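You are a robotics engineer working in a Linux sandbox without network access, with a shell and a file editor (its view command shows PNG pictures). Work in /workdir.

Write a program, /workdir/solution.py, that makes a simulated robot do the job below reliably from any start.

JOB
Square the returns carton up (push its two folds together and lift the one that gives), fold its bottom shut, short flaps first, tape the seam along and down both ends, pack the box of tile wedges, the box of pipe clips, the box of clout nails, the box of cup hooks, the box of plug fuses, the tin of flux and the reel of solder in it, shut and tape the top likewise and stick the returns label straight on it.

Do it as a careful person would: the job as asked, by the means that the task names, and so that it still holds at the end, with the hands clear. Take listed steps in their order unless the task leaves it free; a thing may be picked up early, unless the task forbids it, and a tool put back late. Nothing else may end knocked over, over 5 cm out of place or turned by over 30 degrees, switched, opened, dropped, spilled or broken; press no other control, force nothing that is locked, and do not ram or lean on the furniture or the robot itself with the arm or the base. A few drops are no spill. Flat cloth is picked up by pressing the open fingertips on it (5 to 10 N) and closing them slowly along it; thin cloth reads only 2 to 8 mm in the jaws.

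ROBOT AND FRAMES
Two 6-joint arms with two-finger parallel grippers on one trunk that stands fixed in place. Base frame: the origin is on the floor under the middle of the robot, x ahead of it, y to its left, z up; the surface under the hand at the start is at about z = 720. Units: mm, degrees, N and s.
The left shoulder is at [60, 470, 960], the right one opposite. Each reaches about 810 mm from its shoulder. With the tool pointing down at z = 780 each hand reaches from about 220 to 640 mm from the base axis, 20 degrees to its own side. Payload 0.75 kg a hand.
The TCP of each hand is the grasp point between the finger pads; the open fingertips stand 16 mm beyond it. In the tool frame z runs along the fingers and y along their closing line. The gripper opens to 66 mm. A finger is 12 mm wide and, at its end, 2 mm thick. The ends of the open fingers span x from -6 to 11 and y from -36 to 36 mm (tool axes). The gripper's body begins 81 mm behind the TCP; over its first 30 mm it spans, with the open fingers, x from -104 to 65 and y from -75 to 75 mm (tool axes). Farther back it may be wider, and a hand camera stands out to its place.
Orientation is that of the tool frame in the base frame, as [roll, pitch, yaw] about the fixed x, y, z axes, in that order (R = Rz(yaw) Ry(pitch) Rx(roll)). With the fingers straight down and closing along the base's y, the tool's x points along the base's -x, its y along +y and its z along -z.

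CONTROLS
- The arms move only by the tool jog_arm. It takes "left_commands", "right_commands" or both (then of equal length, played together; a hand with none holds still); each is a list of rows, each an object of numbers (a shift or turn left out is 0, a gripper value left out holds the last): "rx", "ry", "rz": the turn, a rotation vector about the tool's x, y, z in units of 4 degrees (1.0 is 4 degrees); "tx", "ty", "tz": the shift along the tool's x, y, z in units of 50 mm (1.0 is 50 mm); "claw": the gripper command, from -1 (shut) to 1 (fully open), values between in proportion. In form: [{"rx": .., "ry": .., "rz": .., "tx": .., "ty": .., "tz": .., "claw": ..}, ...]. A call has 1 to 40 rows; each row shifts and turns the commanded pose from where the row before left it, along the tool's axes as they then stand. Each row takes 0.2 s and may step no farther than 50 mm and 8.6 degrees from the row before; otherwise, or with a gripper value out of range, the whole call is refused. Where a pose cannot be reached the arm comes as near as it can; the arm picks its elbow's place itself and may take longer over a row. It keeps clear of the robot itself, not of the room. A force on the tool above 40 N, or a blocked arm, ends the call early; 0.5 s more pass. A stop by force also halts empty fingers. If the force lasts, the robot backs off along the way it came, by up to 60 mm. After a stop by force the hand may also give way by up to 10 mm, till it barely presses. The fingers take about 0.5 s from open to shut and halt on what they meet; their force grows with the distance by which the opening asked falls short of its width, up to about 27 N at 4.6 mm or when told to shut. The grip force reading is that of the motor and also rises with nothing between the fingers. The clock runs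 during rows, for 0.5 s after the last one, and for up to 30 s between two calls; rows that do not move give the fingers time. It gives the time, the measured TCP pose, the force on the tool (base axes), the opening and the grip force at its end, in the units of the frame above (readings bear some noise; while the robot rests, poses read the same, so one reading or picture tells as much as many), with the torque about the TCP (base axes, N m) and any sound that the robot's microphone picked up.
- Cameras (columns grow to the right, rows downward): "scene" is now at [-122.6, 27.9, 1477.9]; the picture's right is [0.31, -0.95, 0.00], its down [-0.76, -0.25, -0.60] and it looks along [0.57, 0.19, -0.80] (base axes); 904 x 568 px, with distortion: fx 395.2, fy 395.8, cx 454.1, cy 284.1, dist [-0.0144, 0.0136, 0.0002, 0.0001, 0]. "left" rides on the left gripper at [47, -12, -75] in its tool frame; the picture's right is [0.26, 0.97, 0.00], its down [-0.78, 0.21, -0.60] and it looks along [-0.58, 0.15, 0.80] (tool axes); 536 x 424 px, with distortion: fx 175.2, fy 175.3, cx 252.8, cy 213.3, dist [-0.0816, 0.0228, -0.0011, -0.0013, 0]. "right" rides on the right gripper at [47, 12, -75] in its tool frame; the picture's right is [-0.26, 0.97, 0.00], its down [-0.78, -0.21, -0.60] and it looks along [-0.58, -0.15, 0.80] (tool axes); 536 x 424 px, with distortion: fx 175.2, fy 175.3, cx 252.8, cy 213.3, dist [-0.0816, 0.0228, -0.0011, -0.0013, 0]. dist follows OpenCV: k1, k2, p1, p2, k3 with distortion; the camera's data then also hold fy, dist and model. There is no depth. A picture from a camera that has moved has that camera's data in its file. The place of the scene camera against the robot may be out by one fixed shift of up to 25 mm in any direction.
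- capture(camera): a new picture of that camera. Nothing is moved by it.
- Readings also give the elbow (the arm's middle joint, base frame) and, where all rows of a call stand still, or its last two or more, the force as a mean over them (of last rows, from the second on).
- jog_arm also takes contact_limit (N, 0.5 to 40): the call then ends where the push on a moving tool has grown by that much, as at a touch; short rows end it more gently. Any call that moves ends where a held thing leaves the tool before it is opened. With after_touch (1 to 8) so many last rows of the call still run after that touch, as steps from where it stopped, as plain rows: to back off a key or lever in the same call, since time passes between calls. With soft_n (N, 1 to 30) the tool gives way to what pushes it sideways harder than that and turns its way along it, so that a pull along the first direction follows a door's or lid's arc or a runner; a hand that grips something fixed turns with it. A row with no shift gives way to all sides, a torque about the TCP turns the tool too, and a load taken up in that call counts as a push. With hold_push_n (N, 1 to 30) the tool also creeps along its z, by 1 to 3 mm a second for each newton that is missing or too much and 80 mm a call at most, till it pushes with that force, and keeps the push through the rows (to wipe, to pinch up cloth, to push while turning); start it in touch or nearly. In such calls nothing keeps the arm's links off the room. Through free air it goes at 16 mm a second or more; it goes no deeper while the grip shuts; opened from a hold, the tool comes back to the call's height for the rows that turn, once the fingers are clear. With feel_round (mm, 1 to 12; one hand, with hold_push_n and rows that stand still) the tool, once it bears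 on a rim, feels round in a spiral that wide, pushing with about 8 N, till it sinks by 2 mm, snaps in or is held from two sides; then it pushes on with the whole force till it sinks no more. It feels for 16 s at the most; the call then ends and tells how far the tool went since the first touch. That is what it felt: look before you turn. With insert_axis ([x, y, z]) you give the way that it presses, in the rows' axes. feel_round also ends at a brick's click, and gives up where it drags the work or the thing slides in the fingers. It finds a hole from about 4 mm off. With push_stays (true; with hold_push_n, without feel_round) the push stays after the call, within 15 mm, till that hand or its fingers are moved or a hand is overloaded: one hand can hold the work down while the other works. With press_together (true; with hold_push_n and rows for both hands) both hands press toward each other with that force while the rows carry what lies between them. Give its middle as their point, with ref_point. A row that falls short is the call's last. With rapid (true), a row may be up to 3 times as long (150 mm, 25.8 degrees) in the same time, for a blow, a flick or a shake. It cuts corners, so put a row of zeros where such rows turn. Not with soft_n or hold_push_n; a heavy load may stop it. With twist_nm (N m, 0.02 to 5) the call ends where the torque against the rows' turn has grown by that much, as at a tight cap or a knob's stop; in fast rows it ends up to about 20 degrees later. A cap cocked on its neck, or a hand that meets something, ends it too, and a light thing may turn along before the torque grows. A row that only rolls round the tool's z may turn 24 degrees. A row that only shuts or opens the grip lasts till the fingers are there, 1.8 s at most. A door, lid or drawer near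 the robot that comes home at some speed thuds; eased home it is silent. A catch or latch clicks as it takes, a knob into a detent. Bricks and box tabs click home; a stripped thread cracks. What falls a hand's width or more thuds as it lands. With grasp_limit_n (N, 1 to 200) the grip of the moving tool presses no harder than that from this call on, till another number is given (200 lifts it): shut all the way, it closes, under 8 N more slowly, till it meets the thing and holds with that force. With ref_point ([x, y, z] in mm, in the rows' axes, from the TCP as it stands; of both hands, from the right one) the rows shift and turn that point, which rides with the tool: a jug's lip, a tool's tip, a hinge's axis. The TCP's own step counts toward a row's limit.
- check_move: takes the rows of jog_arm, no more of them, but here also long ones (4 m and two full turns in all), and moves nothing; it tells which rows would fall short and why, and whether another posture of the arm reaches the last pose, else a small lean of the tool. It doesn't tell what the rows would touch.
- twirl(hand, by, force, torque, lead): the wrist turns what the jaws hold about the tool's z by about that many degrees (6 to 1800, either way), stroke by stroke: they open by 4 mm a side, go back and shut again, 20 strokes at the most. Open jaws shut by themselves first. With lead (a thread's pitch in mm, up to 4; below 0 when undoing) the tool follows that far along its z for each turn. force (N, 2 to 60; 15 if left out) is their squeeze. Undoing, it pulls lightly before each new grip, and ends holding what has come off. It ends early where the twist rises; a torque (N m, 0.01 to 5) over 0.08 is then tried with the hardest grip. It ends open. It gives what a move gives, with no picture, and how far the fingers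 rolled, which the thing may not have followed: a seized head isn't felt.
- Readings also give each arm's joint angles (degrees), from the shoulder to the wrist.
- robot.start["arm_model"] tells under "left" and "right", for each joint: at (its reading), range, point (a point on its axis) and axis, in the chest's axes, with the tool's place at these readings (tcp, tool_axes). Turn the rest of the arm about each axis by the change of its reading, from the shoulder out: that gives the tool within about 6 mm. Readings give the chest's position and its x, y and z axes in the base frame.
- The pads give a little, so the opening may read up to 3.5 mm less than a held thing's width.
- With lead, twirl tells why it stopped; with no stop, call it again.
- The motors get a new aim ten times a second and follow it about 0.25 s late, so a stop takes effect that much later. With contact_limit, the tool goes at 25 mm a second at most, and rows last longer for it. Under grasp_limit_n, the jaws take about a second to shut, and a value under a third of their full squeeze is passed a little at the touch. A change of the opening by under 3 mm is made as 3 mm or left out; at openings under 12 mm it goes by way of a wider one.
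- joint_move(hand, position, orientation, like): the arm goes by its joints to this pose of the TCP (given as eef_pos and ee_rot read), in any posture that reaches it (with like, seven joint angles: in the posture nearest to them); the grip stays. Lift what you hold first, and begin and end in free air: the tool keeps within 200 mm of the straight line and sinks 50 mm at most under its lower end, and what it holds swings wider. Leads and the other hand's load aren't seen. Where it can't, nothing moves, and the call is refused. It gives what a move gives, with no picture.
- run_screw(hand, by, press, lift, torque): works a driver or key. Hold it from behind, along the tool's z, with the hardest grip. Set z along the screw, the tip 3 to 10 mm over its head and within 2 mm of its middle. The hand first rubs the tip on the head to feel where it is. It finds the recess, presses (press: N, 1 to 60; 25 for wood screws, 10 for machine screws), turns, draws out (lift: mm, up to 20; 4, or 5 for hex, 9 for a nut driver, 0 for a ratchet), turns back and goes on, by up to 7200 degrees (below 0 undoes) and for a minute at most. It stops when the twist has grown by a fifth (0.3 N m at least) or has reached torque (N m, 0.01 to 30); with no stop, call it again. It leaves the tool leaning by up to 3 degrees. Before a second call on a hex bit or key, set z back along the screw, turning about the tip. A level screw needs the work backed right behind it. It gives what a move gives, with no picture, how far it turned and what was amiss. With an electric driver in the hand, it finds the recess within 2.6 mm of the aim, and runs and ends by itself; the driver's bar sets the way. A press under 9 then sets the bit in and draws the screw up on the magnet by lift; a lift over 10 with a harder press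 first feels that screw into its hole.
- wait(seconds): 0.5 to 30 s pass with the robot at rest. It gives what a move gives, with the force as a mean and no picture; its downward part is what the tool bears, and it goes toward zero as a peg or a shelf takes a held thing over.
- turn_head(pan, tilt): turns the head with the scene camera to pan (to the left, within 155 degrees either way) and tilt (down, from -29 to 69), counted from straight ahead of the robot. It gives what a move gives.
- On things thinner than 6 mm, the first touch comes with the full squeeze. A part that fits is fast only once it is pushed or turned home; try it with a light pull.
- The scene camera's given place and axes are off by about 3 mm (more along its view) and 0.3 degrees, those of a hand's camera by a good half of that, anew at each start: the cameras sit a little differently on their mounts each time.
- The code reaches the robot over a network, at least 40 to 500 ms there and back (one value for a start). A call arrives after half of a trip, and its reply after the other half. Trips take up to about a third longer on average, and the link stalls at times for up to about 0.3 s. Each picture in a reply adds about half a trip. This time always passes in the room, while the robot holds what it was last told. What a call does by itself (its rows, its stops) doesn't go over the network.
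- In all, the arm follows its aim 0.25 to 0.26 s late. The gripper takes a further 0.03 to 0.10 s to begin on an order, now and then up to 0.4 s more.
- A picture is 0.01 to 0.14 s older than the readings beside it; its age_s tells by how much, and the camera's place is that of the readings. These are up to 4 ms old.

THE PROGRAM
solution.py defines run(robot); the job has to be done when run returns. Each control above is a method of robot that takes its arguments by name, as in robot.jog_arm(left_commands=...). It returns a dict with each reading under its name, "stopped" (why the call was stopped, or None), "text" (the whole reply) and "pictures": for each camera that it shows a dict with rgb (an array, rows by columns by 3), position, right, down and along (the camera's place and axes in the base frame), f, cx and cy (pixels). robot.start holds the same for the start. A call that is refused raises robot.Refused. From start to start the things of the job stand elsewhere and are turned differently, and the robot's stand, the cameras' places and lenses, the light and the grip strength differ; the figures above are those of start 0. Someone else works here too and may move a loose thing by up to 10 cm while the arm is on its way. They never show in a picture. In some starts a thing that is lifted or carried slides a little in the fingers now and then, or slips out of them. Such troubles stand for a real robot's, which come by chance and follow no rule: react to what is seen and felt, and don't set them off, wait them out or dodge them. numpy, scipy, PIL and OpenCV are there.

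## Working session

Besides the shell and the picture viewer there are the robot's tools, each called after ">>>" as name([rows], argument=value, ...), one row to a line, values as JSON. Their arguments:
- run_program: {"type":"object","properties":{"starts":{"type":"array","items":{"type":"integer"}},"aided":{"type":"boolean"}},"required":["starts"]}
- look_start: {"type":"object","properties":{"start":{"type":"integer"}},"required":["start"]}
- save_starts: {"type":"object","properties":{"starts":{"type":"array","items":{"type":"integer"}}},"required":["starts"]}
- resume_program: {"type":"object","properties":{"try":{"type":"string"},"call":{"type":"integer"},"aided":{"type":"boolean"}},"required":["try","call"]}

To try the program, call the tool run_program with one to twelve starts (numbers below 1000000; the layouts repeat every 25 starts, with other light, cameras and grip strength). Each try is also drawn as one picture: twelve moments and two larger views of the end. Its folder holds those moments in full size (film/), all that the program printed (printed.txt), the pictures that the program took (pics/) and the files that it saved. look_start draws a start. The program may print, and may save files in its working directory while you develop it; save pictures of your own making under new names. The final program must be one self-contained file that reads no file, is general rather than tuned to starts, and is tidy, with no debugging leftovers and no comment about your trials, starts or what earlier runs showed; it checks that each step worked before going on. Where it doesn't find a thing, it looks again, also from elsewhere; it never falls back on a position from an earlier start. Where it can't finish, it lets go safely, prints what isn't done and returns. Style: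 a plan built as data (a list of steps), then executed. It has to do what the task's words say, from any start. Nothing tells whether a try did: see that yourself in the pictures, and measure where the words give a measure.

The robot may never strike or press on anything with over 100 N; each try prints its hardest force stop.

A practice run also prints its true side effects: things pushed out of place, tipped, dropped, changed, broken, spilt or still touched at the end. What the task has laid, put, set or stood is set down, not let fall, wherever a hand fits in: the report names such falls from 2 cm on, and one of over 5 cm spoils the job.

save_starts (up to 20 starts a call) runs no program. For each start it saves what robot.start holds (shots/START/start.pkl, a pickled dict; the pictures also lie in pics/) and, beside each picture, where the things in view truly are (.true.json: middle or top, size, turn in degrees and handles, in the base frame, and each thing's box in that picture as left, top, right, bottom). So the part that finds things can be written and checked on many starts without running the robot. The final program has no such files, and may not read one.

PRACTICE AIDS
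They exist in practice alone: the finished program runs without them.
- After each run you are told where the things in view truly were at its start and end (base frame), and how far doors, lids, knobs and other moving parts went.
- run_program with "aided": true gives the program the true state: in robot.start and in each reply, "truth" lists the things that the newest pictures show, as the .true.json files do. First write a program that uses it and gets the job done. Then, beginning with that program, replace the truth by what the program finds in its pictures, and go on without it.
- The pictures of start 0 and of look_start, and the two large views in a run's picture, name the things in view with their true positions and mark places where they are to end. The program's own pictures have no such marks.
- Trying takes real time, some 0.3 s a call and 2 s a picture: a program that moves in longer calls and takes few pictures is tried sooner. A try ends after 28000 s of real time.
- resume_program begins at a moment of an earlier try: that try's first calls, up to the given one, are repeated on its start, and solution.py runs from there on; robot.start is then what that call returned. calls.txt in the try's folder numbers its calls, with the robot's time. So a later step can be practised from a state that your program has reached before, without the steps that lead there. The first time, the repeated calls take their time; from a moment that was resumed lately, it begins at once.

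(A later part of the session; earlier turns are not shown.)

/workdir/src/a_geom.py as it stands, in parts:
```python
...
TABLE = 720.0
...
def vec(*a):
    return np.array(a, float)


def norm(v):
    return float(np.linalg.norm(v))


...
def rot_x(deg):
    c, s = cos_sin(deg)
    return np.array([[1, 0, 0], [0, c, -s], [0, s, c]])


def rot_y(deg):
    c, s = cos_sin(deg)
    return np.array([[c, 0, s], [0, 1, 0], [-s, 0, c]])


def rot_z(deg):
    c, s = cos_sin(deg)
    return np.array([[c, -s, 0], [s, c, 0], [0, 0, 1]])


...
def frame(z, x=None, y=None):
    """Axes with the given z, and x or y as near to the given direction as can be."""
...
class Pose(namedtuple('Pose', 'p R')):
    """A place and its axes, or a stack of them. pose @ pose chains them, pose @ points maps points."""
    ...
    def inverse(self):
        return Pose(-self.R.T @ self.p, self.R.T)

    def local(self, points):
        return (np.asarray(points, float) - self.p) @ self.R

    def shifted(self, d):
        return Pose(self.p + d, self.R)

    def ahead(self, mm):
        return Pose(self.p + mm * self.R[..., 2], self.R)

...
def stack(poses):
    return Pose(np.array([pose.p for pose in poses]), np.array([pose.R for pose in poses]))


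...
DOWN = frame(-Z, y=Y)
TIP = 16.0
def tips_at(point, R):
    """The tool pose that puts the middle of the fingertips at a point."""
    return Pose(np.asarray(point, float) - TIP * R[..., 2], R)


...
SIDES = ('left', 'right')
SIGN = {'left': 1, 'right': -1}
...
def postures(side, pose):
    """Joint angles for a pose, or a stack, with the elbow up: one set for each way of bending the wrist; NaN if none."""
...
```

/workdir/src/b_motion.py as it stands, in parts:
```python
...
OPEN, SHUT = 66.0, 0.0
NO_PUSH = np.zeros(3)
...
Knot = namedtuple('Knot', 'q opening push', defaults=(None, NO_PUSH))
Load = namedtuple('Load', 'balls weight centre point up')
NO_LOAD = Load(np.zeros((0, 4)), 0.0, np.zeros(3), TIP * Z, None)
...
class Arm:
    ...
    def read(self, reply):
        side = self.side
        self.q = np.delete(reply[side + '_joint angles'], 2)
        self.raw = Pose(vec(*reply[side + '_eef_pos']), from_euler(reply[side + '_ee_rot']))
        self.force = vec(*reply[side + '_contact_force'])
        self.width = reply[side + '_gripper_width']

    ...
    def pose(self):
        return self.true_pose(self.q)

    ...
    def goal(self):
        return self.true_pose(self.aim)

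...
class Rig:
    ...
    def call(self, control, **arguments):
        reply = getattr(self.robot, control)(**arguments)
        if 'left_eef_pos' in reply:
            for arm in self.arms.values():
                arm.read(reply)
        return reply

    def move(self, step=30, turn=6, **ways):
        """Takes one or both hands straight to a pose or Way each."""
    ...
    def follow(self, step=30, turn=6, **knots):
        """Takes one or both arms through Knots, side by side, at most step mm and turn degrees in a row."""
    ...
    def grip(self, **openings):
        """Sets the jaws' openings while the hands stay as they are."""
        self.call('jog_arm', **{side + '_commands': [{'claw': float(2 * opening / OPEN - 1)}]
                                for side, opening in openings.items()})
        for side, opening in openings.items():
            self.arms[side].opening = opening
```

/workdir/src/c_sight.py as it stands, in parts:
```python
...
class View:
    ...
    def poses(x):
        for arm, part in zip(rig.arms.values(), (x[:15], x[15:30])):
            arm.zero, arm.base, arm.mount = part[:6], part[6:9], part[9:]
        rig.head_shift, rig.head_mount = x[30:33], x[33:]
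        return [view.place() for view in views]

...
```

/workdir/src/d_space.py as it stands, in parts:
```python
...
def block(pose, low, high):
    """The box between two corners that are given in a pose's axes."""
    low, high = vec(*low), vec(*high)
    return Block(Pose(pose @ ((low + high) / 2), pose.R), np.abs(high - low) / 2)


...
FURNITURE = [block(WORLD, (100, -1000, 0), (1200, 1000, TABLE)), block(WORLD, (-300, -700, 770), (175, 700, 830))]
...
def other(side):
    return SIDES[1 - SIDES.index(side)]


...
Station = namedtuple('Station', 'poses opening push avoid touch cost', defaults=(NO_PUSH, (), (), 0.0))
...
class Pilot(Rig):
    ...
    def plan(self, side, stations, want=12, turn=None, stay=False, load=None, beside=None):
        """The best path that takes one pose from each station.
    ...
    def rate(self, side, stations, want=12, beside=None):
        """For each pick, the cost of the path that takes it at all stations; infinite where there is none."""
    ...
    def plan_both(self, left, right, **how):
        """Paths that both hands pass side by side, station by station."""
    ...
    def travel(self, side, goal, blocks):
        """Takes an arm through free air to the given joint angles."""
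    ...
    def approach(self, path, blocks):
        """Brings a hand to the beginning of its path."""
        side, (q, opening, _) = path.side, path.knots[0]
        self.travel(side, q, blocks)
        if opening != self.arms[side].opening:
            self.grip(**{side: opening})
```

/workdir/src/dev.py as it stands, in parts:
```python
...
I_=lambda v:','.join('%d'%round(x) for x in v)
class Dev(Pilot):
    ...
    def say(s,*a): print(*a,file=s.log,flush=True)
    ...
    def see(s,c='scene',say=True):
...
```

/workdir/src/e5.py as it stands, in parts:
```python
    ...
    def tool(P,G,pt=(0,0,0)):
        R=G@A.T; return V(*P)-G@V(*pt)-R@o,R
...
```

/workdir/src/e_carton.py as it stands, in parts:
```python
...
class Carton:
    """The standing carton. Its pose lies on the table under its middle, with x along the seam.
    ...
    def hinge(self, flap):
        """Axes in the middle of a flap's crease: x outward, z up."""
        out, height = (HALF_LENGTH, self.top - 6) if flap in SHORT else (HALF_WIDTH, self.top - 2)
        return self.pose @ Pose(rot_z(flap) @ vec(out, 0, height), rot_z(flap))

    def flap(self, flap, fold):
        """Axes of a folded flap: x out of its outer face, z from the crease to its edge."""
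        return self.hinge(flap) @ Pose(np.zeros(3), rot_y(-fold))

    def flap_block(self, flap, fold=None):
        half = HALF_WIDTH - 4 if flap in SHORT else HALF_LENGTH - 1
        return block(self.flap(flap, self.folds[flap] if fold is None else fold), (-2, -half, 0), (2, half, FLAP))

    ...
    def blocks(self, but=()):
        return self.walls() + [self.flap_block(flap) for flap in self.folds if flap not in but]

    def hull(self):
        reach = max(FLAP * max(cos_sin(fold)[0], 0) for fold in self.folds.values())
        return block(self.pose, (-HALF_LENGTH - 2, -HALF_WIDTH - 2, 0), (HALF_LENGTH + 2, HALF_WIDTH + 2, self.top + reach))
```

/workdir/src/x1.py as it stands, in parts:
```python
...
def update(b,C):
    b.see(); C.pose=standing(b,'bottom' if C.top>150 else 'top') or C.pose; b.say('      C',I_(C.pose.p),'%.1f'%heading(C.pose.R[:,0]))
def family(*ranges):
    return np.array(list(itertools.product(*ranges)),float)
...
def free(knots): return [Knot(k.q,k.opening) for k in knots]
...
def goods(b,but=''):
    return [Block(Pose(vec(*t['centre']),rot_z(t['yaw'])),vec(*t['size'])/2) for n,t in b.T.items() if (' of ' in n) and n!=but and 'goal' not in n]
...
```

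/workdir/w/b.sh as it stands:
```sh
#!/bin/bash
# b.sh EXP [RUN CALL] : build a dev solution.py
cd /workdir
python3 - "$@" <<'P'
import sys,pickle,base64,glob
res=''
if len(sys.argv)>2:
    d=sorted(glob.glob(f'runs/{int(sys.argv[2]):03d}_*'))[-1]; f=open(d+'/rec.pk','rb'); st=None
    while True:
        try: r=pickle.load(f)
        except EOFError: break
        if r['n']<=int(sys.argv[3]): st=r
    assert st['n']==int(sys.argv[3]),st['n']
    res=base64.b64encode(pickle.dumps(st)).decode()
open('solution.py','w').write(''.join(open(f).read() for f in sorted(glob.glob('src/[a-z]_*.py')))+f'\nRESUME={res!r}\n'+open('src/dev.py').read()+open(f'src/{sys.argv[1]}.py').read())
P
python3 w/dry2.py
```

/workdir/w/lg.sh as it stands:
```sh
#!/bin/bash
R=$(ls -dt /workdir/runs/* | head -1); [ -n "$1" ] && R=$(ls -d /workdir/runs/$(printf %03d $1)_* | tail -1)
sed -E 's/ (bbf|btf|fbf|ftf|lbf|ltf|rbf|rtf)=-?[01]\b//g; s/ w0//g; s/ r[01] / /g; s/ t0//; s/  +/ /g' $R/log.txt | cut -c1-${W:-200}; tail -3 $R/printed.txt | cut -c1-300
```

>>> resume_program(try="runs/039_start7", call=152, aided=true)

```text
start 7: the program ran to its end; ended at 602 s after 33 calls; force stops 1, the hardest at 40 N; side effects: returns back top is still touched; returns front top is still touched; picture: runs/041_start7/film.png
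truly, at the start (base frame, mm): returns carton middle [390.0, -75.0, 722.0], turned -90.0 degrees; box of tile wedges middle [391.0, 173.0, 738.0], turned -16.0 degrees; returns carton inside top [345.0, -75.0, 808.0], turned -90.0 degrees; box of pipe clips middle [247.0, 144.0, 737.0], turned -10.0 degrees; box of clout nails middle [556.0, 247.0, 736.0], turned 45.0 degrees; box of cup hooks middle [244.0, 295.0, 734.0], turned -54.0 degrees; box of plug fuses middle [572.0, -89.0, 731.0], turned -177.0 degrees; tin of flux middle [621.0, 72.0, 737.0], turned -66.0 degrees; reel of solder middle [452.0, 312.0, 734.0], turned -78.0 degrees; returns label middle [615.0, -395.0, 795.0], turned -90.0 degrees; returns carton front bottom flap middle [296.0, -75.0, 722.0], turned to 0.0 degrees (shut 90.0, open 0.0); returns carton left bottom flap middle [300.0, -40.0, 729.0], turned to 0.0 degrees (shut 90.0, open 0.0); returns carton left wall middle [390.0, -40.0, 729.0], turned to 2.0 degrees (shut 90.0, open 0.0); returns carton back bottom flap middle [296.0, -245.0, 732.0], turned to 0.0 degrees (shut 90.0, open 0.0); returns carton back wall middle [390.0, -245.0, 732.0], turned to 178.0 degrees (shut 90.0, open 0.0); returns carton left top flap middle [480.0, -40.0, 729.0], turned to 0.0 degrees (shut 90.0, open 0.0)
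truly, at the end (base frame, mm): returns carton middle [424.0, 26.0, 772.0], turned -24.0 degrees; box of tile wedges middle [393.0, 177.0, 738.0], turned -15.0 degrees; box of pipe clips middle [247.0, 144.0, 737.0], turned -10.0 degrees; box of clout nails middle [556.0, 247.0, 736.0], turned 45.0 degrees; box of cup hooks middle [244.0, 295.0, 734.0], turned -54.0 degrees; box of plug fuses middle [572.0, -89.0, 731.0], turned -177.0 degrees; tin of flux middle [621.0, 72.0, 737.0], turned -66.0 degrees; reel of solder middle [452.0, 312.0, 734.0], turned -78.0 degrees; returns label middle [615.0, -395.0, 795.0], turned -90.0 degrees; returns carton back top flap middle [357.0, -129.0, 866.0], turned to 6.9 degrees (shut 90.0, open 0.0); returns carton front top flap middle [422.0, 20.0, 866.0], turned to 8.5 degrees (shut 90.0, open 0.0); returns carton back wall middle [355.0, -134.0, 772.0], turned to 90.3 degrees (shut 90.0, open 0.0); returns carton right top flap middle [462.0, -86.0, 827.0], turned to 79.5 degrees (shut 90.0, open 0.0); returns carton left top flap middle [317.0, -22.0, 824.0], turned to 83.4 degrees (shut 90.0, open 0.0); returns carton front bottom flap middle [407.0, -14.0, 722.0], turned to 90.0 degrees (shut 90.0, open 0.0); returns carton right wall middle [501.0, -103.0, 772.0], turned to 89.7 degrees (shut 90.0, open 0.0)
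truly, parts that move: returns carton front bottom flap turns from 90 (shut) to 0 (open) degrees: 0 at the start, 0 to 90.2 on the way, 90 at the end; returns carton left bottom flap turns from 90 (shut) to 0 (open) degrees: 0 at the start, 0 to 89.9 on the way, 89.7 at the end; returns carton left wall turns from 90 (shut) to 0 (open) degrees: 2 at the start, 2 to 88.4 on the way, 88.4 at the end; returns carton back bottom flap turns from 90 (shut) to 0 (open) degrees: 0 at the start, 0 to 90 on the way, 90 at the end; returns carton back wall turns from 90 (shut) to 0 (open) degrees: 178 at the start, 90.3 to 178 on the way, 90.3 at the end; returns carton left top flap turns from 90 (shut) to 0 (open) degrees: 0 at the start, 0 to 137.3 on the way, 83.4 at the end; returns carton back top flap turns from 90 (shut) to 0 (open) degrees: -0.1 at the start, -0.1 to 7 on the way, 6.9 at the end; returns carton front top flap turns from 90 (shut) to 0 (open) degrees: 0.9 at the start, 0.8 to 8.5 on the way, 8.5 at the end
```

```bash
cd /workdir; w/lg.sh | cut -c1-260 | tail -50
```

```text
153 L 214,1,884 e -1,1,0 F 1,-5,-1 w66
154 grip L 215,0,885 e -1,1,0 F 1,-4,-1
155 R 518,-126,887 e -1,2,2 F -6,-3,0 w66
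156 grip R 519,-125,886 e -1,4,2 F -2,0,-1
157 L 292,-28,807 e 0,3,-5 F 2,-2,4 R 441,-97,810 e 0,-4,-4 F -5,-1,6
 [159s] C 404,15,772 y-23 t90 bbf=90 bw=92 fbf=90 ltf=129 lw=88 rbf=90 rtf=128
160 L 279,-27,871 e -1,0,-1 F 2,-5,-2 R 456,-99,882 e 3,-1,9 F -5,-3,0
 [161s] C 404,15,772 y-23 t90 ltf=76 lw=88 rbf=90 rtf=76 rw=88
162 L 290,-30,807 e -2,2,-5 F 2,-1,5 R 444,-100,810 e 2,-6,-3 F -2,-1,3
 [164s] C 404,14,772 y-23 t90 bbf=90 bw=92 fbf=90 ltf=132 lw=88 rbf=90 rtf=131
165 L 280,-27,872 e 0,-1,0 F 2,-6,-1 R 456,-99,881 e 3,0,8 F -6,-4,0
 [166s] C 405,14,772 y-22 t90 ltf=80 lw=88 rbf=90 rtf=80 rw=88
167 L 291,-28,804 e -1,4,-8 F 2,-1,4 R 442,-102,808 e 1,-8,-6 F -6,-3,4
 [169s] C 405,13,772 y-23 t90 bbf=90 bw=92 fbf=90 lbf=90 ltf=136 lw=88 rbf=90 rtf=131
170 L 279,-29,870 e -1,-3,-2 F 2,-6,-2 R 454,-99,879 e 1,-1,7 F -4,-3,0
 [171s] C 405,13,772 y-22 t90 ltf=83 lw=88 rbf=90 rtf=80 rw=88
172 L 290,-31,806 e -2,1,-7 F 2,-2,4 R 442,-100,808 e 0,-6,-5 F -6,-3,3
 [175s] C 405,12,772 y-22 t90 bbf=90 bw=92 fbf=90 lbf=90 ltf=137 lw=88 rbf=90 rtf=130
176 L 280,-29,872 e 0,-2,0 F 2,-6,-2 R 454,-100,879 e 1,-1,6 F -4,-3,0
 [177s] C 405,12,772 y-22 t90 ltf=83 lw=88 rbf=90 rtf=80 rw=88
 [179s] C 405,12,772 y-22 t90 ltf=83 lw=88 rbf=90 rtf=80 rw=88
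180 L 217,-3,885 e 2,-3,0 F -1,4,0 R 519,-129,887 e 0,0,2 F 9,3,-1
 [181s] C 405,12,772 y-22 t90 ltf=83 lw=88 rbf=90 rtf=80 rw=88
 C 375,-69,720 158.7
[(np.float64(0.4), 14), (np.float64(0.5), 15)]
182 L 425,57,889 e 0,-2,-1 F -1,1,1
183 R 331,-191,894 e 1,-1,1 F 3,3,-2
 TROUBLE stopped in row 18 (right hand): the force on the tool passed its limit at 40 N (the readings are from after the stop); the commanded pose is now the m
184 L 445,28,867 e 0,0,0 F 2,3,0 R 358,-138,876 e 0,0,0 F 0,-1,2
S})
 ~~~~~~~~^^^^^^^^^^^^^^^^^^^^^^^^^^^^^^^^^^^^^^^
 File "solution.py", line 313, in follow
 self.play(rows)
 ~~~~~~~~~^^^^^^
 File "solution.py", line 835, in play
 try: Rig.play(s,rows)
 ~~~~~~~~^^^^^^^^
 File "solution.py", line 330, in play
 raise Trouble(reply['stopped'] or short[0])
<run_path>.Trouble: stopped in row 18 (right hand): the force on the tool passed its limit at 40 N (the readings are from after the stop); the commanded pose is now the measured one

 [185s] C 424,26,772 y-24 t90 btf=7 bw=90 fbf=90 ftf=8 ltf=83 rbf=90 rtf=80 rw=90
```

```bash
cd /workdir
cat >> src/x1.py <<'E'
UPRIGHT=frame(-Z,x=X); LEANS=range(-10,46,5)
def ware(b,n):
    t=b.T[n]; return Pose(vec(*t['centre'][:2],t['centre'][2]-t['size'][2]/2),rot_z(t['yaw'])),vec(*t['size']),not n.startswith('box')
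def pick_st(b,n,blocks):
    W,S,rnd=ware(b,n); tags=family(LEANS,range(0,360,15) if rnd else (0,180)); h=max(S[2]-20,9)
    R=np.array([W.R@rot_z(y)@rot_y(l)@UPRIGHT for l,y in tags])
    return [Station(tips_at(W@(0,0,h+u),R),min(S[1]+16,66),NO_PUSH,blocks+goods(b,n),(),np.abs(tags[:,0])/100) for u in(90,45,20,0)],tags
def place_st(b,n,C,path,y,z,only=None):
    W,S,rnd=ware(b,n); tags=family(LEANS if only is None else [only],range(-24,25,4),range(-20,21,10) if rnd else (-4,0,4)); h=max(S[2]-20,9)
    R=np.array([C.pose.R@rot_z(yw)@rot_x(t)@rot_y(l)@UPRIGHT for l,t,yw in tags]); t=np.radians(np.abs(tags[:,1])); up=(h*np.cos(t)+S[1]/2*np.sin(t))[:,None]*Z
    return [Station(tips_at(C.pose@(x,y,z+u)+up,R),SHUT if i<len(path)-1 else S[1]+6,NO_PUSH,C.blocks(),(),np.abs(tags[:,1])/60+np.abs(tags[:,2])/100) for i,(x,u) in enumerate(path)],tags
def only(st,i): return [s._replace(poses=Pose(s.poses.p[i:i+1],s.poses.R[i:i+1]),cost=0.0) for s in st]
def ware_load(S,tool,W):
    pts=np.array(list(itertools.product((-1,0,1),(-1,1),(0,1))))*(S/(2,2,1)-(10,10,20))+(0,0,10)
    return Load(np.column_stack([tool.local(W@pts),np.full(len(pts),12)]),1.5,TIP*Z,TIP*Z,None)
def pack(b,n,C,x0,x1,y,z):
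    path=[(x0,215-z),(x0,150-z),(x0,100-z),(x0,30),(x0,5),(x1,4),(x1,0)]; best=None
    ps,pt=pick_st(b,n,C.blocks()); qs,qt=place_st(b,n,C,path,y,z)
    for side in SIDES:
        a=b.rate(side,ps).reshape(len(LEANS),-1); c=b.rate(side,qs).reshape(len(LEANS),-1); tot=a.min(1)+c.min(1); i=tot.argmin()
        if np.isfinite(tot[i]) and(best is None or tot[i]<best[0]): best=(tot[i],side,i*a.shape[1]+a[i].argmin(),i*c.shape[1]+c[i].argmin())
    if best is None: b.say('cannot pack',n); return False
    _,side,i,j=best; arm=b.arms[side]; blocks=[C.hull()]+goods(b); W,S,rnd=ware(b,n)
    b.travel(other(side),PARK[other(side)],blocks)
    p=b.plan(side,only(ps,i)); q=b.plan(side,only(qs,j)); b.say(n,side,pt[i],qt[j],round(p.room),round(q.room))
    b.approach(p,blocks); b.follow(12,**{side:p.knots[1:]}); f0=b.call('wait',seconds=0.5) and arm.force; b.grip(**{side:SHUT})
    arm.load=ware_load(S,arm.goal,W); b.follow(12,**{side:[Knot(k.q) for k in p.knots[-2::-1]]})
    b.approach(q,[C.hull()]+goods(b,n)); b.follow(10,**{side:[Knot(k.q) for k in q.knots[1:]]}); b.see(side,False); b.say('     ',I_(C.pose.local(b.T[n]['centre'])),b.T[n]['tilt'])
    arm.load=NO_LOAD; b.grip(**{side:S[1]+8}); b.follow(12,**{side:[Knot(k.q) for k in b.plan(side,only(place_st(b,n,C,[(x1,u) for u in(30,100-z,150-z,215-z)],y,z)[0],j),stay=True).knots]})
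    b.see(side,False); update(b,C); b.say('     ',*[(m.split()[-1],I_(C.pose.local(t['centre'])),t['tilt']) for m,t in b.T.items() if ' of ' in m and norm(C.pose.local(t['centre'])[:2])<130]); return True
def transfer(b,n,C,to,yaw):
    ps,pt=pick_st(b,n,C.blocks()); side='left'; arm=b.arms[side]; blocks=[C.hull()]+goods(b); W,S,rnd=ware(b,n)
    b.travel(other(side),PARK[other(side)],blocks)
    p=b.plan(side,ps); b.say(n,pt[p.picks[0]],round(p.room)); b.approach(p,blocks); b.follow(12,**{side:p.knots[1:]}); b.grip(**{side:SHUT})
    arm.load=ware_load(S,arm.goal,W); G=W.inverse()@arm.goal; b.follow(12,**{side:[Knot(k.q) for k in p.knots[-2::-1]]})
    q=b.plan(side,[Station(stack([Pose(vec(*to,TABLE+u),rot_z(yaw+a))@G for a in(0,180)]),SHUT,NO_PUSH,goods(b,n)) for u in(70,30,0)])
    b.approach(q,[C.hull()]+goods(b,n)); b.follow(10,**{side:q.knots[1:]}); arm.load=NO_LOAD; b.grip(**{side:66}); b.follow(15,**{side:[Knot(k.q) for k in q.knots[-2::-1]]}); b.see(side,False); b.say(b.T[n])
PARK={s:min(postures(s,Pose(vec(300,400*SIGN[s],1000),DOWN)),key=lambda q:abs(q[3])) for s in SIDES}
E
cat src/x1.py > src/e26.py; cat >> src/e26.py <<'E'
def experiment(b):
    b.seam=160
    C=Carton(Pose(vec(368,-63,TABLE),rot_z(157.6)),105)
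    for s in SIDES: b.move(**{s:b.arms[s].goal.ahead(-20).shifted(100*Z)})
    pack(b,'box of clout nails',C,-45,-55,38,8)
    pack(b,'box of tile wedges',C,-35,-55,-38,8)
    pack(b,'box of cup hooks',C,32,10,38,8)
    pack(b,'box of pipe clips',C,32,8,-38,8)
    pack(b,'box of plug fuses',C,-40,-55,32,40)
    pack(b,'tin of flux',C,0,0,32,36)
    pack(b,'reel of solder',C,0,0,-32,42)
E
time w/b.sh e26 39 152; grep -v '^ *\[\|^[0-9]' w/dry/log.txt | cut -c1-200 | head -20
```

```text
190  L 250,289,843 e 5,-5,8 r2 F 6,-2,-4 w66
191  L 325,-83,981 e -2,-3,14 r2 F 6,-2,-4 w66
192  L 353,-94,774 e 5,-5,14 r2 F 6,-2,-4 w66
   [193l]
      251,-284,14 0
194 grip L 353,-94,774 e 5,-5,14 r2 F 6,-2,-4 w66
Traceback (most recent call last):
  File "<string>", line 850, in run
  File "<string>", line 967, in experiment
  File "<string>", line 951, in pack
  File "<string>", line 708, in plan
  File "<string>", line 686, in costs
sol.OutOfReach: the left hand cannot reach [348. -89. 967.]

   [195s]

box of clout nails left [20.  0.] [20. 24.  4.] 46 9
      -56,-358,16 0
      C 368,-63,720 157.6
     
box of tile wedges left [35.  0.] [ 35. -16.   4.] 54 0
      68,-231,18 0
      C 368,-63,720 157.6
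     
box of cup hooks left [ -5. 180.] [-5. 24.  4.] 2 7
      251,-284,14 0
Traceback (most recent call last):
  File "<string>", line 850, in run
  File "<string>", line 967, in experiment
  File "<string>", line 951, in pack
  File "<string>", line 708, in plan
  File "<string>", line 686, in costs
sol.OutOfReach: the left hand cannot reach [348. -89. 967.]

real	0m2.958s
user	0m3.617s
sys	0m0.201s
```

```bash
cd /workdir; python3 - <<'E'
s=open('src/x1.py').read()
s=s.replace("path=[(x0,215-z),(x0,150-z),(x0,100-z),(x0,30),(x0,5),(x1,4),(x1,0)]","path=[(x0,205-z),(x0,150-z),(x0,100-z),(x0,30),(x0,5),(x1,4),(x1,0),(x1,28)]")
s=s.replace("SHUT if i<len(path)-1 else S[1]+6","S[1]+6")
s=s.replace("b.approach(q,[C.hull()]+goods(b,n)); b.follow(10,**{side:[Knot(k.q) for k in q.knots[1:]]})","b.travel(side,q.knots[0].q,[C.hull()]+goods(b,n)); b.follow(10,**{side:[Knot(k.q) for k in q.knots[1:-1]]})")
s=s.replace("[Knot(k.q) for k in b.plan(side,only(place_st(b,n,C,[(x1,u) for u in(30,100-z,150-z,215-z)],y,z)[0],j),stay=True).knots]","[Knot(k.q) for k in q.knots[-1:]+q.knots[2::-1]]")
s+='''def carry(b,C,D,F=14,lift=12):
    def sts(side):
        s=1 if (C.pose.R[1,1]>0)==(side=='left') else -1; tags=family(range(-50,51,10),(0,180)); Rl=np.array([rot_x(s*p)@frame(-s*Y,y=X)@rot_z(roll) for p,roll in tags])
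        st=lambda B,gap,f,h=0:Station(B.shifted(h*Z)@tips_at((0,s*(89+gap),75),Rl),OPEN,-s*f*B.R[:,1],goods(b)+FURNITURE[:1],[block(B,(-124,-89,0),(124,89,190))],np.abs(tags[:,0])/60)
        return [st(C.pose,30,0),st(C.pose,10,0),st(C.pose,0,F),st(C.pose,0,F,lift),st(D,0,F,lift),st(D,0,F,-2),st(D,10,0),st(D,30,0)]
    P=b.plan_both(sts('left'),sts('right'))
    for s in SIDES: b.approach(P[s],[C.hull()]+goods(b))
    b.follow(8,4,**{s:P[s].knots[1:] for s in SIDES}); C.pose=D; update(b,C)
'''
open('src/x1.py','w').write(s)
E
cat src/x1.py > src/e26.py; cat >> src/e26.py <<'E'
def experiment(b):
    b.seam=160
    C=Carton(Pose(vec(368,-63,TABLE),rot_z(157.6)),105)
    for s in SIDES: b.move(**{s:b.arms[s].goal.ahead(-20).shifted(100*Z)})
    transfer(b,'box of pipe clips',C,(255,205),0); b.T['box of pipe clips'].update(centre=[255,205,737],yaw=0) if b.T['box of pipe clips']['centre'][1]<150 else 0
    carry(b,C,Pose(vec(345,-25,TABLE),rot_z(160)))
    pack(b,'box of clout nails',C,-45,-55,38,8)
    pack(b,'box of tile wedges',C,-45,-55,-38,8)
    pack(b,'box of cup hooks',C,32,10,38,8)
    pack(b,'box of pipe clips',C,32,8,-38,8)
    pack(b,'box of plug fuses',C,-40,-55,32,40)
    pack(b,'tin of flux',C,0,0,32,36)
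    pack(b,'reel of solder',C,0,0,-32,42)
E
time w/b.sh e26 39 152; grep -v '^ *\[\|^[0-9]\|^  ' w/dry/log.txt | cut -c1-200 | head -20
```

```text
dry ok
box of pipe clips [5. 0.] 18
{'name': 'box of pipe clips', 'centre': [247.0, 144.0, 737.0], 'size': [75.0, 48.0, 34.0], 'yaw': -10.0, 'tilt': 0, 'foot_top_z': [720.0, 754.0], 'seen': 152}
box of clout nails left [20.  0.] [20. 24.  4.] 46 9
box of tile wedges left [ 25. 180.] [ 25. -20.   4.] 37 9
box of cup hooks left [ -5. 180.] [-5. 20.  0.] 2 10
box of pipe clips left [  5. 180.] [  5. -20.   0.] 7 10
box of plug fuses right [20.  0.] [20. 20.  4.] 12 9
tin of flux left [ 30. 210.] [ 30.  16. -10.] 47 8
reel of solder left [ 10. 270.] [ 10. -16.   0.] 53 7
real	0m6.624s
user	0m9.311s
sys	0m0.318s
```

>>> resume_program(try="runs/039_start7", call=152, aided=true)

```text
start 7: the program ran to its end; ended at 672 s after 115 calls; force stops 0; side effects: none; picture: runs/042_start7/film.png
truly, at the start (base frame, mm): returns carton middle [390.0, -75.0, 722.0], turned -90.0 degrees; box of tile wedges middle [391.0, 173.0, 738.0], turned -16.0 degrees; returns carton inside top [345.0, -75.0, 808.0], turned -90.0 degrees; box of pipe clips middle [247.0, 144.0, 737.0], turned -10.0 degrees; box of clout nails middle [556.0, 247.0, 736.0], turned 45.0 degrees; box of cup hooks middle [244.0, 295.0, 734.0], turned -54.0 degrees; box of plug fuses middle [572.0, -89.0, 731.0], turned -177.0 degrees; tin of flux middle [621.0, 72.0, 737.0], turned -66.0 degrees; reel of solder middle [452.0, 312.0, 734.0], turned -78.0 degrees; returns label middle [615.0, -395.0, 795.0], turned -90.0 degrees; returns carton front bottom flap middle [296.0, -75.0, 722.0], turned to 0.0 degrees (shut 90.0,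 open 0.0); returns carton left bottom flap middle [300.0, -40.0, 729.0], turned to 0.0 degrees (shut 90.0, open 0.0); returns carton left wall middle [390.0, -40.0, 729.0], turned to 2.0 degrees (shut 90.0, open 0.0); returns carton back bottom flap middle [296.0, -245.0, 732.0], turned to 0.0 degrees (shut 90.0, open 0.0); returns carton back wall middle [390.0, -245.0, 732.0], turned to 178.0 degrees (shut 90.0, open 0.0); returns carton left top flap middle [480.0, -40.0, 729.0], turned to 0.0 degrees (shut 90.0, open 0.0)
truly, at the end (base frame, mm): returns carton middle [372.0, 53.0, 773.0], turned -20.0 degrees; box of tile wedges middle [421.0, -20.0, 745.0], turned -20.0 degrees; returns carton inside top [342.0, -28.0, 728.0], turned -20.0 degrees; box of pipe clips middle [350.0, 8.0, 743.0], turned -18.0 degrees; box of clout nails middle [386.0, -92.0, 743.0], turned 161.0 degrees; box of cup hooks middle [318.0, -67.0, 740.0], turned -18.0 degrees; box of plug fuses middle [388.0, -81.0, 770.0], turned 165.0 degrees; tin of flux middle [332.0, -67.0, 770.0], turned -61.0 degrees; reel of solder middle [357.0, -2.0, 773.0], turned -107.0 degrees; returns label middle [615.0, -395.0, 795.0], turned -90.0 degrees; returns carton front top flap middle [372.0, 53.0, 866.0], turned to 0.9 degrees (shut 90.0, open 0.0); returns carton back top flap middle [316.0, -111.0, 866.0], turned to -0.1 degrees (shut 90.0, open 0.0); returns carton left top flap middle [230.0, 13.0, 862.0], turned to 0.0 degrees (shut 90.0, open 0.0); returns carton right top flap middle [459.0, -71.0, 862.0], turned to -0.8 degrees (shut 90.0, open 0.0); returns carton back wall middle [316.0, -111.0, 772.0], turned to 91.6 degrees (shut 90.0, open 0.0); returns carton left wall middle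 [230.0, 14.0, 772.0], turned to 88.4 degrees (shut 90.0, open 0.0)
truly, parts that move: returns carton front bottom flap turns from 90 (shut) to 0 (open) degrees: 0 at the start, 0 to 90.2 on the way, 90.1 at the end; returns carton left bottom flap turns from 90 (shut) to 0 (open) degrees: 0 at the start, 0 to 89.9 on the way, 89.8 at the end; returns carton left wall turns from 90 (shut) to 0 (open) degrees: 2 at the start, 2 to 88.4 on the way, 88.4 at the end; returns carton back bottom flap turns from 90 (shut) to 0 (open) degrees: 0 at the start, 0 to 89.9 on the way, 89.9 at the end; returns carton back wall turns from 90 (shut) to 0 (open) degrees: 178 at the start, 91.6 to 178 on the way, 91.6 at the end; returns carton left top flap turns from 90 (shut) to 0 (open) degrees: 0 at the start, 0 to 0 on the way, 0 at the end; returns carton back top flap turns from 90 (shut) to 0 (open) degrees: -0.1 at the start, -0.1 to -0.1 on the way, -0.1 at the end; returns carton front top flap turns from 90 (shut) to 0 (open) degrees: 0.9 at the start, 0.9 to 0.9 on the way, 0.9 at the end
```

```bash
cd /workdir; w/lg.sh | grep -v 's\] C\|l\]$\|r\]$' | cut -c1-200 | tail -120
```

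```text
153 L 416,85,918 e -1,0,2 F 4,-2,-2 w66
154 R 301,-203,926 e 0,-1,-1 F 0,0,-2 w66
155 R 304,-405,1001 e 1,-1,2 F 0,1,-2 w66
box of pipe clips [5. 0.] 18
156 L 246,143,838 e -2,-1,-2 F 0,0,2 w66
157 grip L 246,143,838 e -2,0,-2 F 0,-1,1 w66
158 L 247,143,751 e -2,-1,1 F -1,0,2 w66
159 grip L 247,142,750 e -1,-2,0 F -1,1,6 w46
160 L 247,142,843 e -1,-2,3 F 0,-1,-3 w46
161 L 257,204,821 e 1,-1,1 F 0,-2,1 w46
162 L 257,205,750 e 1,0,0 F 1,0,5 w46
163 grip L 256,206,749 e 0,1,-1 F -1,2,1 w66
164 L 258,204,818 e 1,-1,-2 F -1,0,-3 w66
{'name': 'box of pipe clips', 'centre': [257.0, 201.0, 737.0], 'size': [75.0, 48.0, 34.0], 'yaw': 0.0, 'tilt': 0, 'foot_top_z': [720.0, 754.0], 'seen': 165}
166 L 420,64,799 e 0,3,-2 F -4,2,4 w66
167 R 318,-187,799 e 2,0,1 F 2,1,2 w66
168 L 389,101,801 e -1,0,1 F 3,-2,-4 w66 R 301,-151,798 e 3,0,0 F 2,3,1 w66
 C 344,-29,720 159.6
170 R 305,-406,1000 e 2,-2,0 F 0,0,0 w66
box of clout nails left [20. 0.] [20. 24. 4.] 46 9
171 L 560,252,837 e 0,1,0 F -5,1,0 w66
172 grip L 560,252,836 e 1,1,-1 F -2,-1,1 w61
173 L 559,253,750 e -1,2,3 F -4,1,1 w61
175 grip L 559,253,749 e -1,2,2 F -5,2,3 w44
176 L 561,253,837 e 1,2,-1 F 2,0,-4 w44
177 L 367,-74,956 e -3,-1,-3 F 5,-8,-2 w44
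178 L 379,-75,763 e 0,1,1 F -3,4,0 w44
 -58,38,32 24
180 grip L 380,-77,764 e 1,-1,2 F -2,4,1 w52
181 L 367,-75,960 e -2,-2,1 F 0,0,-2 w52
 C 344,-29,720 160.5
 ('nails', '-58,44,23', 0)
184 R 305,-406,1003 e 3,-2,4 F 1,0,-1 w66
box of tile wedges left [ 25. 180.] [ 25. -20. 4.] 37 9
185 L 385,177,841 e -1,-1,0 F 3,-3,-2 w52
186 grip L 383,178,840 e -3,-1,-1 F 1,-1,-2 w66
187 L 385,180,750 e -1,1,0 F -1,1,1 w66
189 grip L 385,179,749 e -2,1,-1 F -2,2,3 w48
190 L 387,179,843 e 0,0,2 F 0,0,-3 w48
191 L 390,-15,964 e -1,-4,2 F -3,7,-1 w48
192 L 400,-17,770 e -1,-3,4 F -3,6,2 w48
 -57,-33,35 20
194 grip L 401,-18,769 e 0,-3,4 F 1,-3,1 w58
195 L 390,-14,982 e -1,-3,20 r2 F 1,-1,2 w58
 C 344,-29,720 160.5
 ('wedges', '-57,-35,26', 0) ('nails', '-58,44,23', 0)
198 R 305,-406,1004 e 3,-2,5 F 0,0,-1 w66
box of cup hooks left [ -5. 180.] [-5. 20. 0.] 2 10
199 L 245,293,837 e 0,-1,2 F 2,-2,-1 w58
200 grip L 244,293,837 e -1,-1,2 F 2,-2,-2 w61
201 L 245,294,747 e 1,0,2 F 1,0,2 w61
203 grip L 244,294,746 e 0,0,1 F 0,0,7 w44
204 L 244,292,835 e -1,-2,0 F 0,0,-3 w44
205 L 303,-51,960 e -1,-1,3 F -3,6,-2 w44
206 L 324,-60,760 e -1,-3,1 F -4,6,2 w44
 10,43,30 20
208 grip L 326,-61,762 e 1,-4,2 F -5,6,2 w53
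209 L 303,-50,958 e -1,-1,2 F 1,-1,-2 w53
 C 344,-29,720 160.5
 ('wedges', '-57,-35,25', 0) ('nails', '-59,45,23', 0) ('hooks', '12,45,20', 4)
212 R 305,-406,1004 e 3,-2,5 F -1,0,0 w66
box of pipe clips left [ 5. 180.] [ 5. -20. 0.] 9 10
213 L 255,199,841 e -1,-2,1 F 2,-3,0 w53
214 grip L 255,200,841 e -1,-1,1 F 2,-3,-1 w64
215 L 255,201,750 e -1,0,0 F 0,0,1 w64
217 grip L 255,202,749 e 0,1,-1 F 0,1,5 w46
218 L 256,201,841 e 0,0,2 F 0,-1,-4 w46
219 L 323,13,963 e 0,0,1 F -3,7,-2 w46
220 L 345,3,767 e -1,-2,2 F -3,7,1 w46
 6,-33,36 20
222 grip L 346,3,766 e 0,-2,2 F -2,2,1 w56
223 L 323,12,972 e 0,-1,11 F -2,7,-2 w56
 C 344,-29,720 160.5
 ('wedges', '-70,-34,25', 0) ('clips', '7,-37,23', 3) ('nails', '-59,45,23', 0) ('hooks', '12,45,20', 4)
226 L 296,405,1002 e -2,-3,1 F 3,-2,1 w56
box of plug fuses right [20. 0.] [20. 20. 4.] 12 9
227 R 566,-89,836 e 0,1,2 F -4,-4,1 w66
228 grip R 569,-87,837 e 2,2,3 F -5,-4,0 w56
229 R 565,-92,743 e -2,-2,-1 F -4,-4,2 w56
231 grip R 566,-91,743 e -1,-1,-1 F -2,-2,3 w39
232 R 567,-89,837 e 0,0,3 F 1,1,-2 w39
233 R 365,-67,957 e -2,-1,3 F 4,7,0 w39
234 R 383,-72,793 e 1,-1,4 F -3,-5,1 w39
 -58,32,61 19
236 grip R 384,-72,794 e 2,0,5 F -2,-4,1 w48
237 R 367,-66,955 e 0,0,1 F 1,1,-2 w48
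 C 344,-29,720 160.5
 ('wedges', '-70,-34,25', 0) ('clips', '7,-37,23', 3) ('nails', '-59,45,23', 0) ('hooks', '12,45,20', 4) ('fuses', '-59,34,50', 0)
240 R 300,-404,998 e -3,0,-1 F 4,1,0 w48
tin of flux left [ 30. 210.] [ 30. 16. -10.] 50 8
241 L 612,74,837 e -3,-3,-1 F -4,3,0 w56
242 grip L 613,75,837 e -1,-2,-1 F -6,5,1 w66
243 L 614,74,751 e -1,-2,3 F -4,2,2 w66
245 grip L 614,74,751 e 0,-3,3 F -7,4,2 w49
246 L 613,74,844 e -2,-3,6 F 2,0,-3 w49
247 L 327,-54,959 e -1,-2,0 F 2,-7,-2 w49
248 L 328,-52,791 e 0,-1,1 F 0,-1,1 w49
 3,34,60 17
250 grip L 328,-52,791 e 0,-1,1 F 0,-1,1 w60
251 L 326,-54,959 e -2,-2,0 F 0,-2,-2 w60
 C 344,-29,720 160.5
 ('wedges', '-70,-34,25', 0) ('clips', '7,-37,23', 3) ('nails', '-59,45,23', 0) ('hooks', '12,45,20', 4) ('fuses', '-59,34,50', 0) ('flux', '1,33,50', 4)
254 R 299,-405,998 e -4,-1,-1 F 1,0,0 w48
reel of solder left [ 10. 270.] [ 10. -16. 0.] 100 7
255 L 449,311,838 e -1,0,4 F 3,-2,-2 w60
256 grip L 448,311,838 e -2,0,3 F 3,-2,-1 w66
257 L 446,312,743 e -3,0,-1 F -1,0,3 w66
259 grip L 448,313,744 e -1,1,-1 F 0,0,4 w48
260 L 450,311,834 e 0,0,0 F 1,0,-6 w48
261 L 348,-5,957 e -2,-3,1 F -2,4,-3 w48
262 L 349,-2,792 e -2,0,-1 F -1,1,0 w48
 -2,-27,64 16
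264 grip L 350,-2,794 e 0,0,1 F -2,2,6 w60
265 L 348,-4,960 e -3,-2,4 F -2,5,-1 w60
 C 344,-29,720 160.5
 ('wedges', '-70,-34,25', 0) ('clips', '7,-37,23', 3) ('nails', '-61,45,23', 0) ('hooks', '12,45,20', 4) ('fuses', '-59,34,50', 0) ('flux', '-1,40,50', 4) ('solder', '-3,-30,53', 3)
```

```bash
cd /workdir
python3 - <<'E'
s=open('/workdir/src/x1.py').read()
s+='''def push2(C,flap,folds,r,F,leans,sides,at=0,down=0,later=(),rolls=(0,90,180,270)):
    H=C.hinge(flap); avoid=C.blocks(but=[flap]); tags=family(leans,sides,rolls)
    R=np.array([H.R@rot_x(sd)@rot_y(lean)@DOWN@rot_z(roll) for lean,sd,roll in tags]); cost=np.abs(tags[:,1])/100
    st=[Station(tips_at(C.flap(flap,0)@(g,at,r),R),SHUT,NO_PUSH,avoid+[C.flap_block(flap,0)],(),cost) for g in(40,20)]
    return st+[Station(tips_at(C.flap(flap,a)@(4,at,r),R),SHUT,-F(a)*(C.flap(flap,a).R@vec(1,0,down*(a<50))),avoid+list(later)*(a==folds[-1]),[C.flap_block(flap,a)],cost) for a in folds],tags
'''
open('/workdir/src/x1.py','w').write(s)
E
cat src/x1.py > src/e27.py; cat >> src/e27.py <<'E'
def experiment(b):
    b.seam=160
    C=Carton(Pose(vec(344,-29,TABLE),rot_z(160.5)),105); Fs=lambda a:np.interp(a,(0,15,90,135),(1,8,6,5)); Fl=lambda r:(lambda a:np.interp(a,(0,15,90),(1,9,9))*55/r)
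    A=(0,15,30,45,60,75,90)
    l,lt=push2(C,0,A+(105,120,137),50,Fs,range(-20,41,10),range(-40,41,10))
    r,rt=push2(C,180,A+(95,96,97),50,lambda a:np.interp(a,(0,15,80,97),(1,8,6,3)),range(10,61,10),range(-40,41,10),at=-35,later=[C.flap_block(-90,a) for a in range(15,91,15)])
    P=b.plan_both(l,r,turn=15); b.say([(round(p.cost,1),round(p.room)) for p in P.values()],rt[P['right'].picks[-1]])
    for s in SIDES: b.approach(P[s],[C.hull()])
    b.follow(6,**{s:P[s].knots[1:] for s in SIDES}); b.call('wait',seconds=25); update(b,C)
    b.follow(12,left=free(P['left'].knots[::-1])); update(b,C); C.folds.update({0:90,180:90})
    l,lt=push2(C,-90,A,70,Fl(70),range(0,61,10),range(-50,51,10),at=0,down=0.6,later=[C.flap_block(90,a) for a in range(15,91,15)])
    L=b.plan('left',l,turn=15); b.say(L.cost,L.room,lt[L.picks]); b.approach(L,[C.hull()])
    for i,j in((1,4),(4,6),(6,9)): b.follow(6,left=L.knots[i:j]); update(b,C)
    C.folds[-90]=90
    b.move(right=b.right.goal); b.move(10,right=b.right.goal.ahead(-90))
    r,rt=push2(C,90,A,60,Fl(60),range(0,61,10),range(-50,51,10),at=0,down=0.3)
    R=b.plan('right',r,turn=15); b.say(R.cost,R.room,rt[R.picks]); b.approach(R,[C.hull()]); b.follow(6,right=R.knots[1:]); update(b,C)
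    b.call('wait',seconds=25); b.follow(12,left=free(L.knots[::-1]),right=free(R.knots[::-1])); update(b,C)
E
time w/b.sh e27 42 267; grep -v '^ *\[[0-9]*s\|^[0-9]* *[LRg]\|^  ' w/dry/log.txt | tr -d '\n' | cut -c1-900 | head -20
```

```text
280  L 353,9,887 e -6,-5,-3 r1 F -2,5,-1 w60
   [281s]
      C 344,-29,720 160.5
282  L 349,-8,837 e -2,0,-5 r0 F -2,5,-1 w60
   [283s]
      C 344,-29,720 160.5
284  R 410,-88,834 e 1,1,5 r1 F 1,0,0 w48
Traceback (most recent call last):
  File "<string>", line 850, in run
  File "<string>", line 988, in experiment
  File "<string>", line 298, in move
  File "<string>", line 256, in solve
sol.OutOfReach: the right hand cannot reach [ 464. -109.  898.]

   [285s]

[(np.float64(0.5), 10), (np.float64(1.0), 5)] [40.  0. 90.]0.4347616259228308 12.048154830932617 [[ 0.  0. 90.] [10.  0. 90.] [10.  0. 90.] [20.  0. 90.] [20.  0. 90.] [20.  0. 90.] [20.  0. 90.] [20.  0. 90.] [20.  0. 90.]]Traceback (most recent call last):sol.OutOfReach: the right hand cannot reach [ 464. -109.  898.]
real	0m3.005s
user	0m3.879s
sys	0m0.371s
```

```bash
cd /workdir; python3 - <<'E'
s=open('/workdir/src/e27.py').read()
s=s.replace("b.move(right=b.right.goal); b.move(10,right=b.right.goal.ahead(-90))","b.move(right=b.right.goal); b.move(10,right=b.right.goal.shifted(25*Z)); b.move(10,right=b.right.goal.shifted(45*Z+C.pose.R@vec(-10,15,0)))")
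open('/workdir/src/e27.py','w').write(s)
E
w/b.sh e27 42 267; grep -v '^ *\[[0-9]*s\|^[0-9]* *[LRg]\|^  ' w/dry/log.txt | tr -d '\n' | cut -c1-900 | head -20
```

```text
dry ok
[(np.float64(0.5), 10), (np.float64(1.0), 5)] [40.  0. 90.]0.4347616259228308 12.048154830932617 [[ 0.  0. 90.] [10.  0. 90.] [10.  0. 90.] [20.  0. 90.] [20.  0. 90.] [20.  0. 90.] [20.  0. 90.] [20.  0. 90.] [20.  0. 90.]]0.9263033247605862 17.00690269470215 [[50.  0. 90.] [50.  0. 90.] [50.  0. 90.] [50.  0. 90.] [50.  0. 90.] [50.  0. 90.] [50.  0. 90.] [50.  0. 90.] [50.  0. 90.]]
```

>>> resume_program(try="runs/042_start7", call=267, aided=true)

```text
start 7: the program ran to its end; ended at 785 s after 25 calls; force stops 0; side effects: none; picture: runs/043_start7/film.png
truly, at the start (base frame, mm): returns carton middle [390.0, -75.0, 722.0], turned -90.0 degrees; box of tile wedges middle [391.0, 173.0, 738.0], turned -16.0 degrees; returns carton inside top [345.0, -75.0, 808.0], turned -90.0 degrees; box of pipe clips middle [247.0, 144.0, 737.0], turned -10.0 degrees; box of clout nails middle [556.0, 247.0, 736.0], turned 45.0 degrees; box of cup hooks middle [244.0, 295.0, 734.0], turned -54.0 degrees; box of plug fuses middle [572.0, -89.0, 731.0], turned -177.0 degrees; tin of flux middle [621.0, 72.0, 737.0], turned -66.0 degrees; reel of solder middle [452.0, 312.0, 734.0], turned -78.0 degrees; returns label middle [615.0, -395.0, 795.0], turned -90.0 degrees; returns carton front bottom flap middle [296.0, -75.0, 722.0], turned to 0.0 degrees (shut 90.0, open 0.0); returns carton left bottom flap middle [300.0, -40.0, 729.0], turned to 0.0 degrees (shut 90.0, open 0.0); returns carton left wall middle [390.0, -40.0, 729.0], turned to 2.0 degrees (shut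 90.0, open 0.0); returns carton back bottom flap middle [296.0, -245.0, 732.0], turned to 0.0 degrees (shut 90.0, open 0.0); returns carton back wall middle [390.0, -245.0, 732.0], turned to 178.0 degrees (shut 90.0, open 0.0); returns carton left top flap middle [480.0, -40.0, 729.0], turned to 0.0 degrees (shut 90.0, open 0.0)
truly, at the end (base frame, mm): returns carton middle [370.0, 49.0, 772.0], turned -19.0 degrees; box of tile wedges middle [420.0, -23.0, 745.0], turned -19.0 degrees; box of plug fuses middle [387.0, -85.0, 770.0], turned 165.0 degrees; reel of solder middle [355.0, -8.0, 773.0], turned -107.0 degrees; returns label middle [615.0, -395.0, 795.0], turned -90.0 degrees; returns carton back top flap middle [328.0, -84.0, 849.0], turned to 52.8 degrees (shut 90.0, open 0.0); returns carton front top flap middle [358.0, 16.0, 849.0], turned to 53.4 degrees (shut 90.0, open 0.0); returns carton back wall middle [317.0, -116.0, 772.0], turned to 91.5 degrees (shut 90.0, open 0.0); returns carton right top flap middle [417.0, -61.0, 820.0], turned to 88.6 degrees (shut 90.0, open 0.0); returns carton left top flap middle [269.0, -7.0, 818.0], turned to 91.8 degrees (shut 90.0, open 0.0); returns carton front bottom flap middle [355.0, 8.0, 722.0], turned to 90.0 degrees (shut 90.0, open 0.0); returns carton left wall middle [228.0, 6.0, 772.0], turned to 88.5 degrees (shut 90.0, open 0.0); red tape gun middle [427.0, -527.0, 749.0], turned 4.0 degrees; carton leaflet middle [779.0, -40.0, 853.0], turned -90.0 degrees; label feeder middle [641.0, -395.0, 757.0], turned -90.0 degrees
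truly, parts that move: returns carton front bottom flap turns from 90 (shut) to 0 (open) degrees: 0 at the start, 0 to 90.2 on the way, 90 at the end; returns carton left bottom flap turns from 90 (shut) to 0 (open) degrees: 0 at the start, 0 to 89.9 on the way, 89.7 at the end; returns carton left wall turns from 90 (shut) to 0 (open) degrees: 2 at the start, 2 to 88.5 on the way, 88.5 at the end; returns carton back bottom flap turns from 90 (shut) to 0 (open) degrees: 0 at the start, 0 to 90 on the way, 90 at the end; returns carton back wall turns from 90 (shut) to 0 (open) degrees: 178 at the start, 91.5 to 178 on the way, 91.5 at the end; returns carton left top flap turns from 90 (shut) to 0 (open) degrees: 0 at the start, 0 to 150.7 on the way, 91.8 at the end; returns carton back top flap turns from 90 (shut) to 0 (open) degrees: -0.1 at the start, -0.1 to 90.3 on the way, 52.8 at the end; returns carton front top flap turns from 90 (shut) to 0 (open) degrees: 0.9 at the start, 0.9 to 90.3 on the way, 53.4 at the end
```

```bash
cd /workdir; w/lg.sh | grep -v '^ \[ *[0-9]*\. ' | cut -c1-200 | tail -70
```

```text
[(np.float64(0.5), 10), (np.float64(1.0), 5)] [40. 0. 90.]
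268 L 187,20,886 e 0,-1,2 F 1,-5,0 w60
269 grip L 187,21,885 e 1,0,1 F 1,-4,-1
270 R 485,-120,886 e -2,-1,1 F -5,-4,0 w48
271 grip R 487,-118,886 e 0,1,1 F -5,-2,-1
272 L 262,1,797 e -2,1,-4 F 4,-2,3 R 409,-89,830 e -1,0,1 F -5,-2,6
 [274s] C 373,54,772 y-21 t90 bbf=90 bw=92 fbf=90 lbf=90 ltf=151 lw=88 rbf=90 rtf=101
 C 344,-28,720 160.0
275 L 187,20,885 e 0,-1,1 F -1,5,0
 [276s] C 373,54,772 y-21 t90 bw=92 fbf=90 ltf=92 lw=88 rbf=90 rtf=101
 C 344,-28,720 160.0
0.43539217985989975 12.048154830932617 [[ 0. 0. 90.]
277 L 389,94,910 e 1,3,1 F 0,0,3
278 L 368,47,901 e -3,1,-5 F 4,1,2
 [279s] C 373,53,773 y-21 t90 bw=92 fbf=90 ftf=15 ltf=92 lw=88 rbf=90 rtf=101
 C 344,-29,720 160.1
280 L 363,20,885 e 4,5,-5 F -1,6,7
 [281s] C 369,49,772 y-19 t90 bw=92 fbf=90 ftf=40 ltf=92 lw=88 rbf=90 rtf=101
 C 343,-34,720 161.6
282 L 356,-3,839 e 4,4,-3 F -2,3,7
 [283s] C 369,49,772 y-19 t90 bw=92 fbf=90 ftf=90 ltf=92 lw=88 rbf=90 rtf=101
 C 343,-34,720 161.6
284 R 409,-92,823 e -1,-3,-6 F 6,3,3
285 R 411,-91,857 e 1,-1,3 F 1,2,-3
286 R 414,-108,902 e 0,-1,3 F 1,2,-2
0.9091192738187165 17.00691795349121 [[50. 0. 90.]
287 R 297,-169,894 e -2,-3,1 F 1,-1,-2
288 R 331,-76,836 e 0,-5,-1 F -3,-5,10
 [289s] C 369,49,772 y-19 t90 btf=90 bw=92 fbf=90 ftf=90 ltf=92 lw=88
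 C 343,-33,720 161.3
291 L 387,91,911 e -1,0,2 F -4,4,0 R 299,-166,895 e 0,0,2 F 2,2,-2
 [292s] C 370,49,772 y-19 t90 btf=53 bw=92 fbf=90 ftf=53 ltf=92 lw=88 rtf=89
 C 343,-34,720 161.6
```

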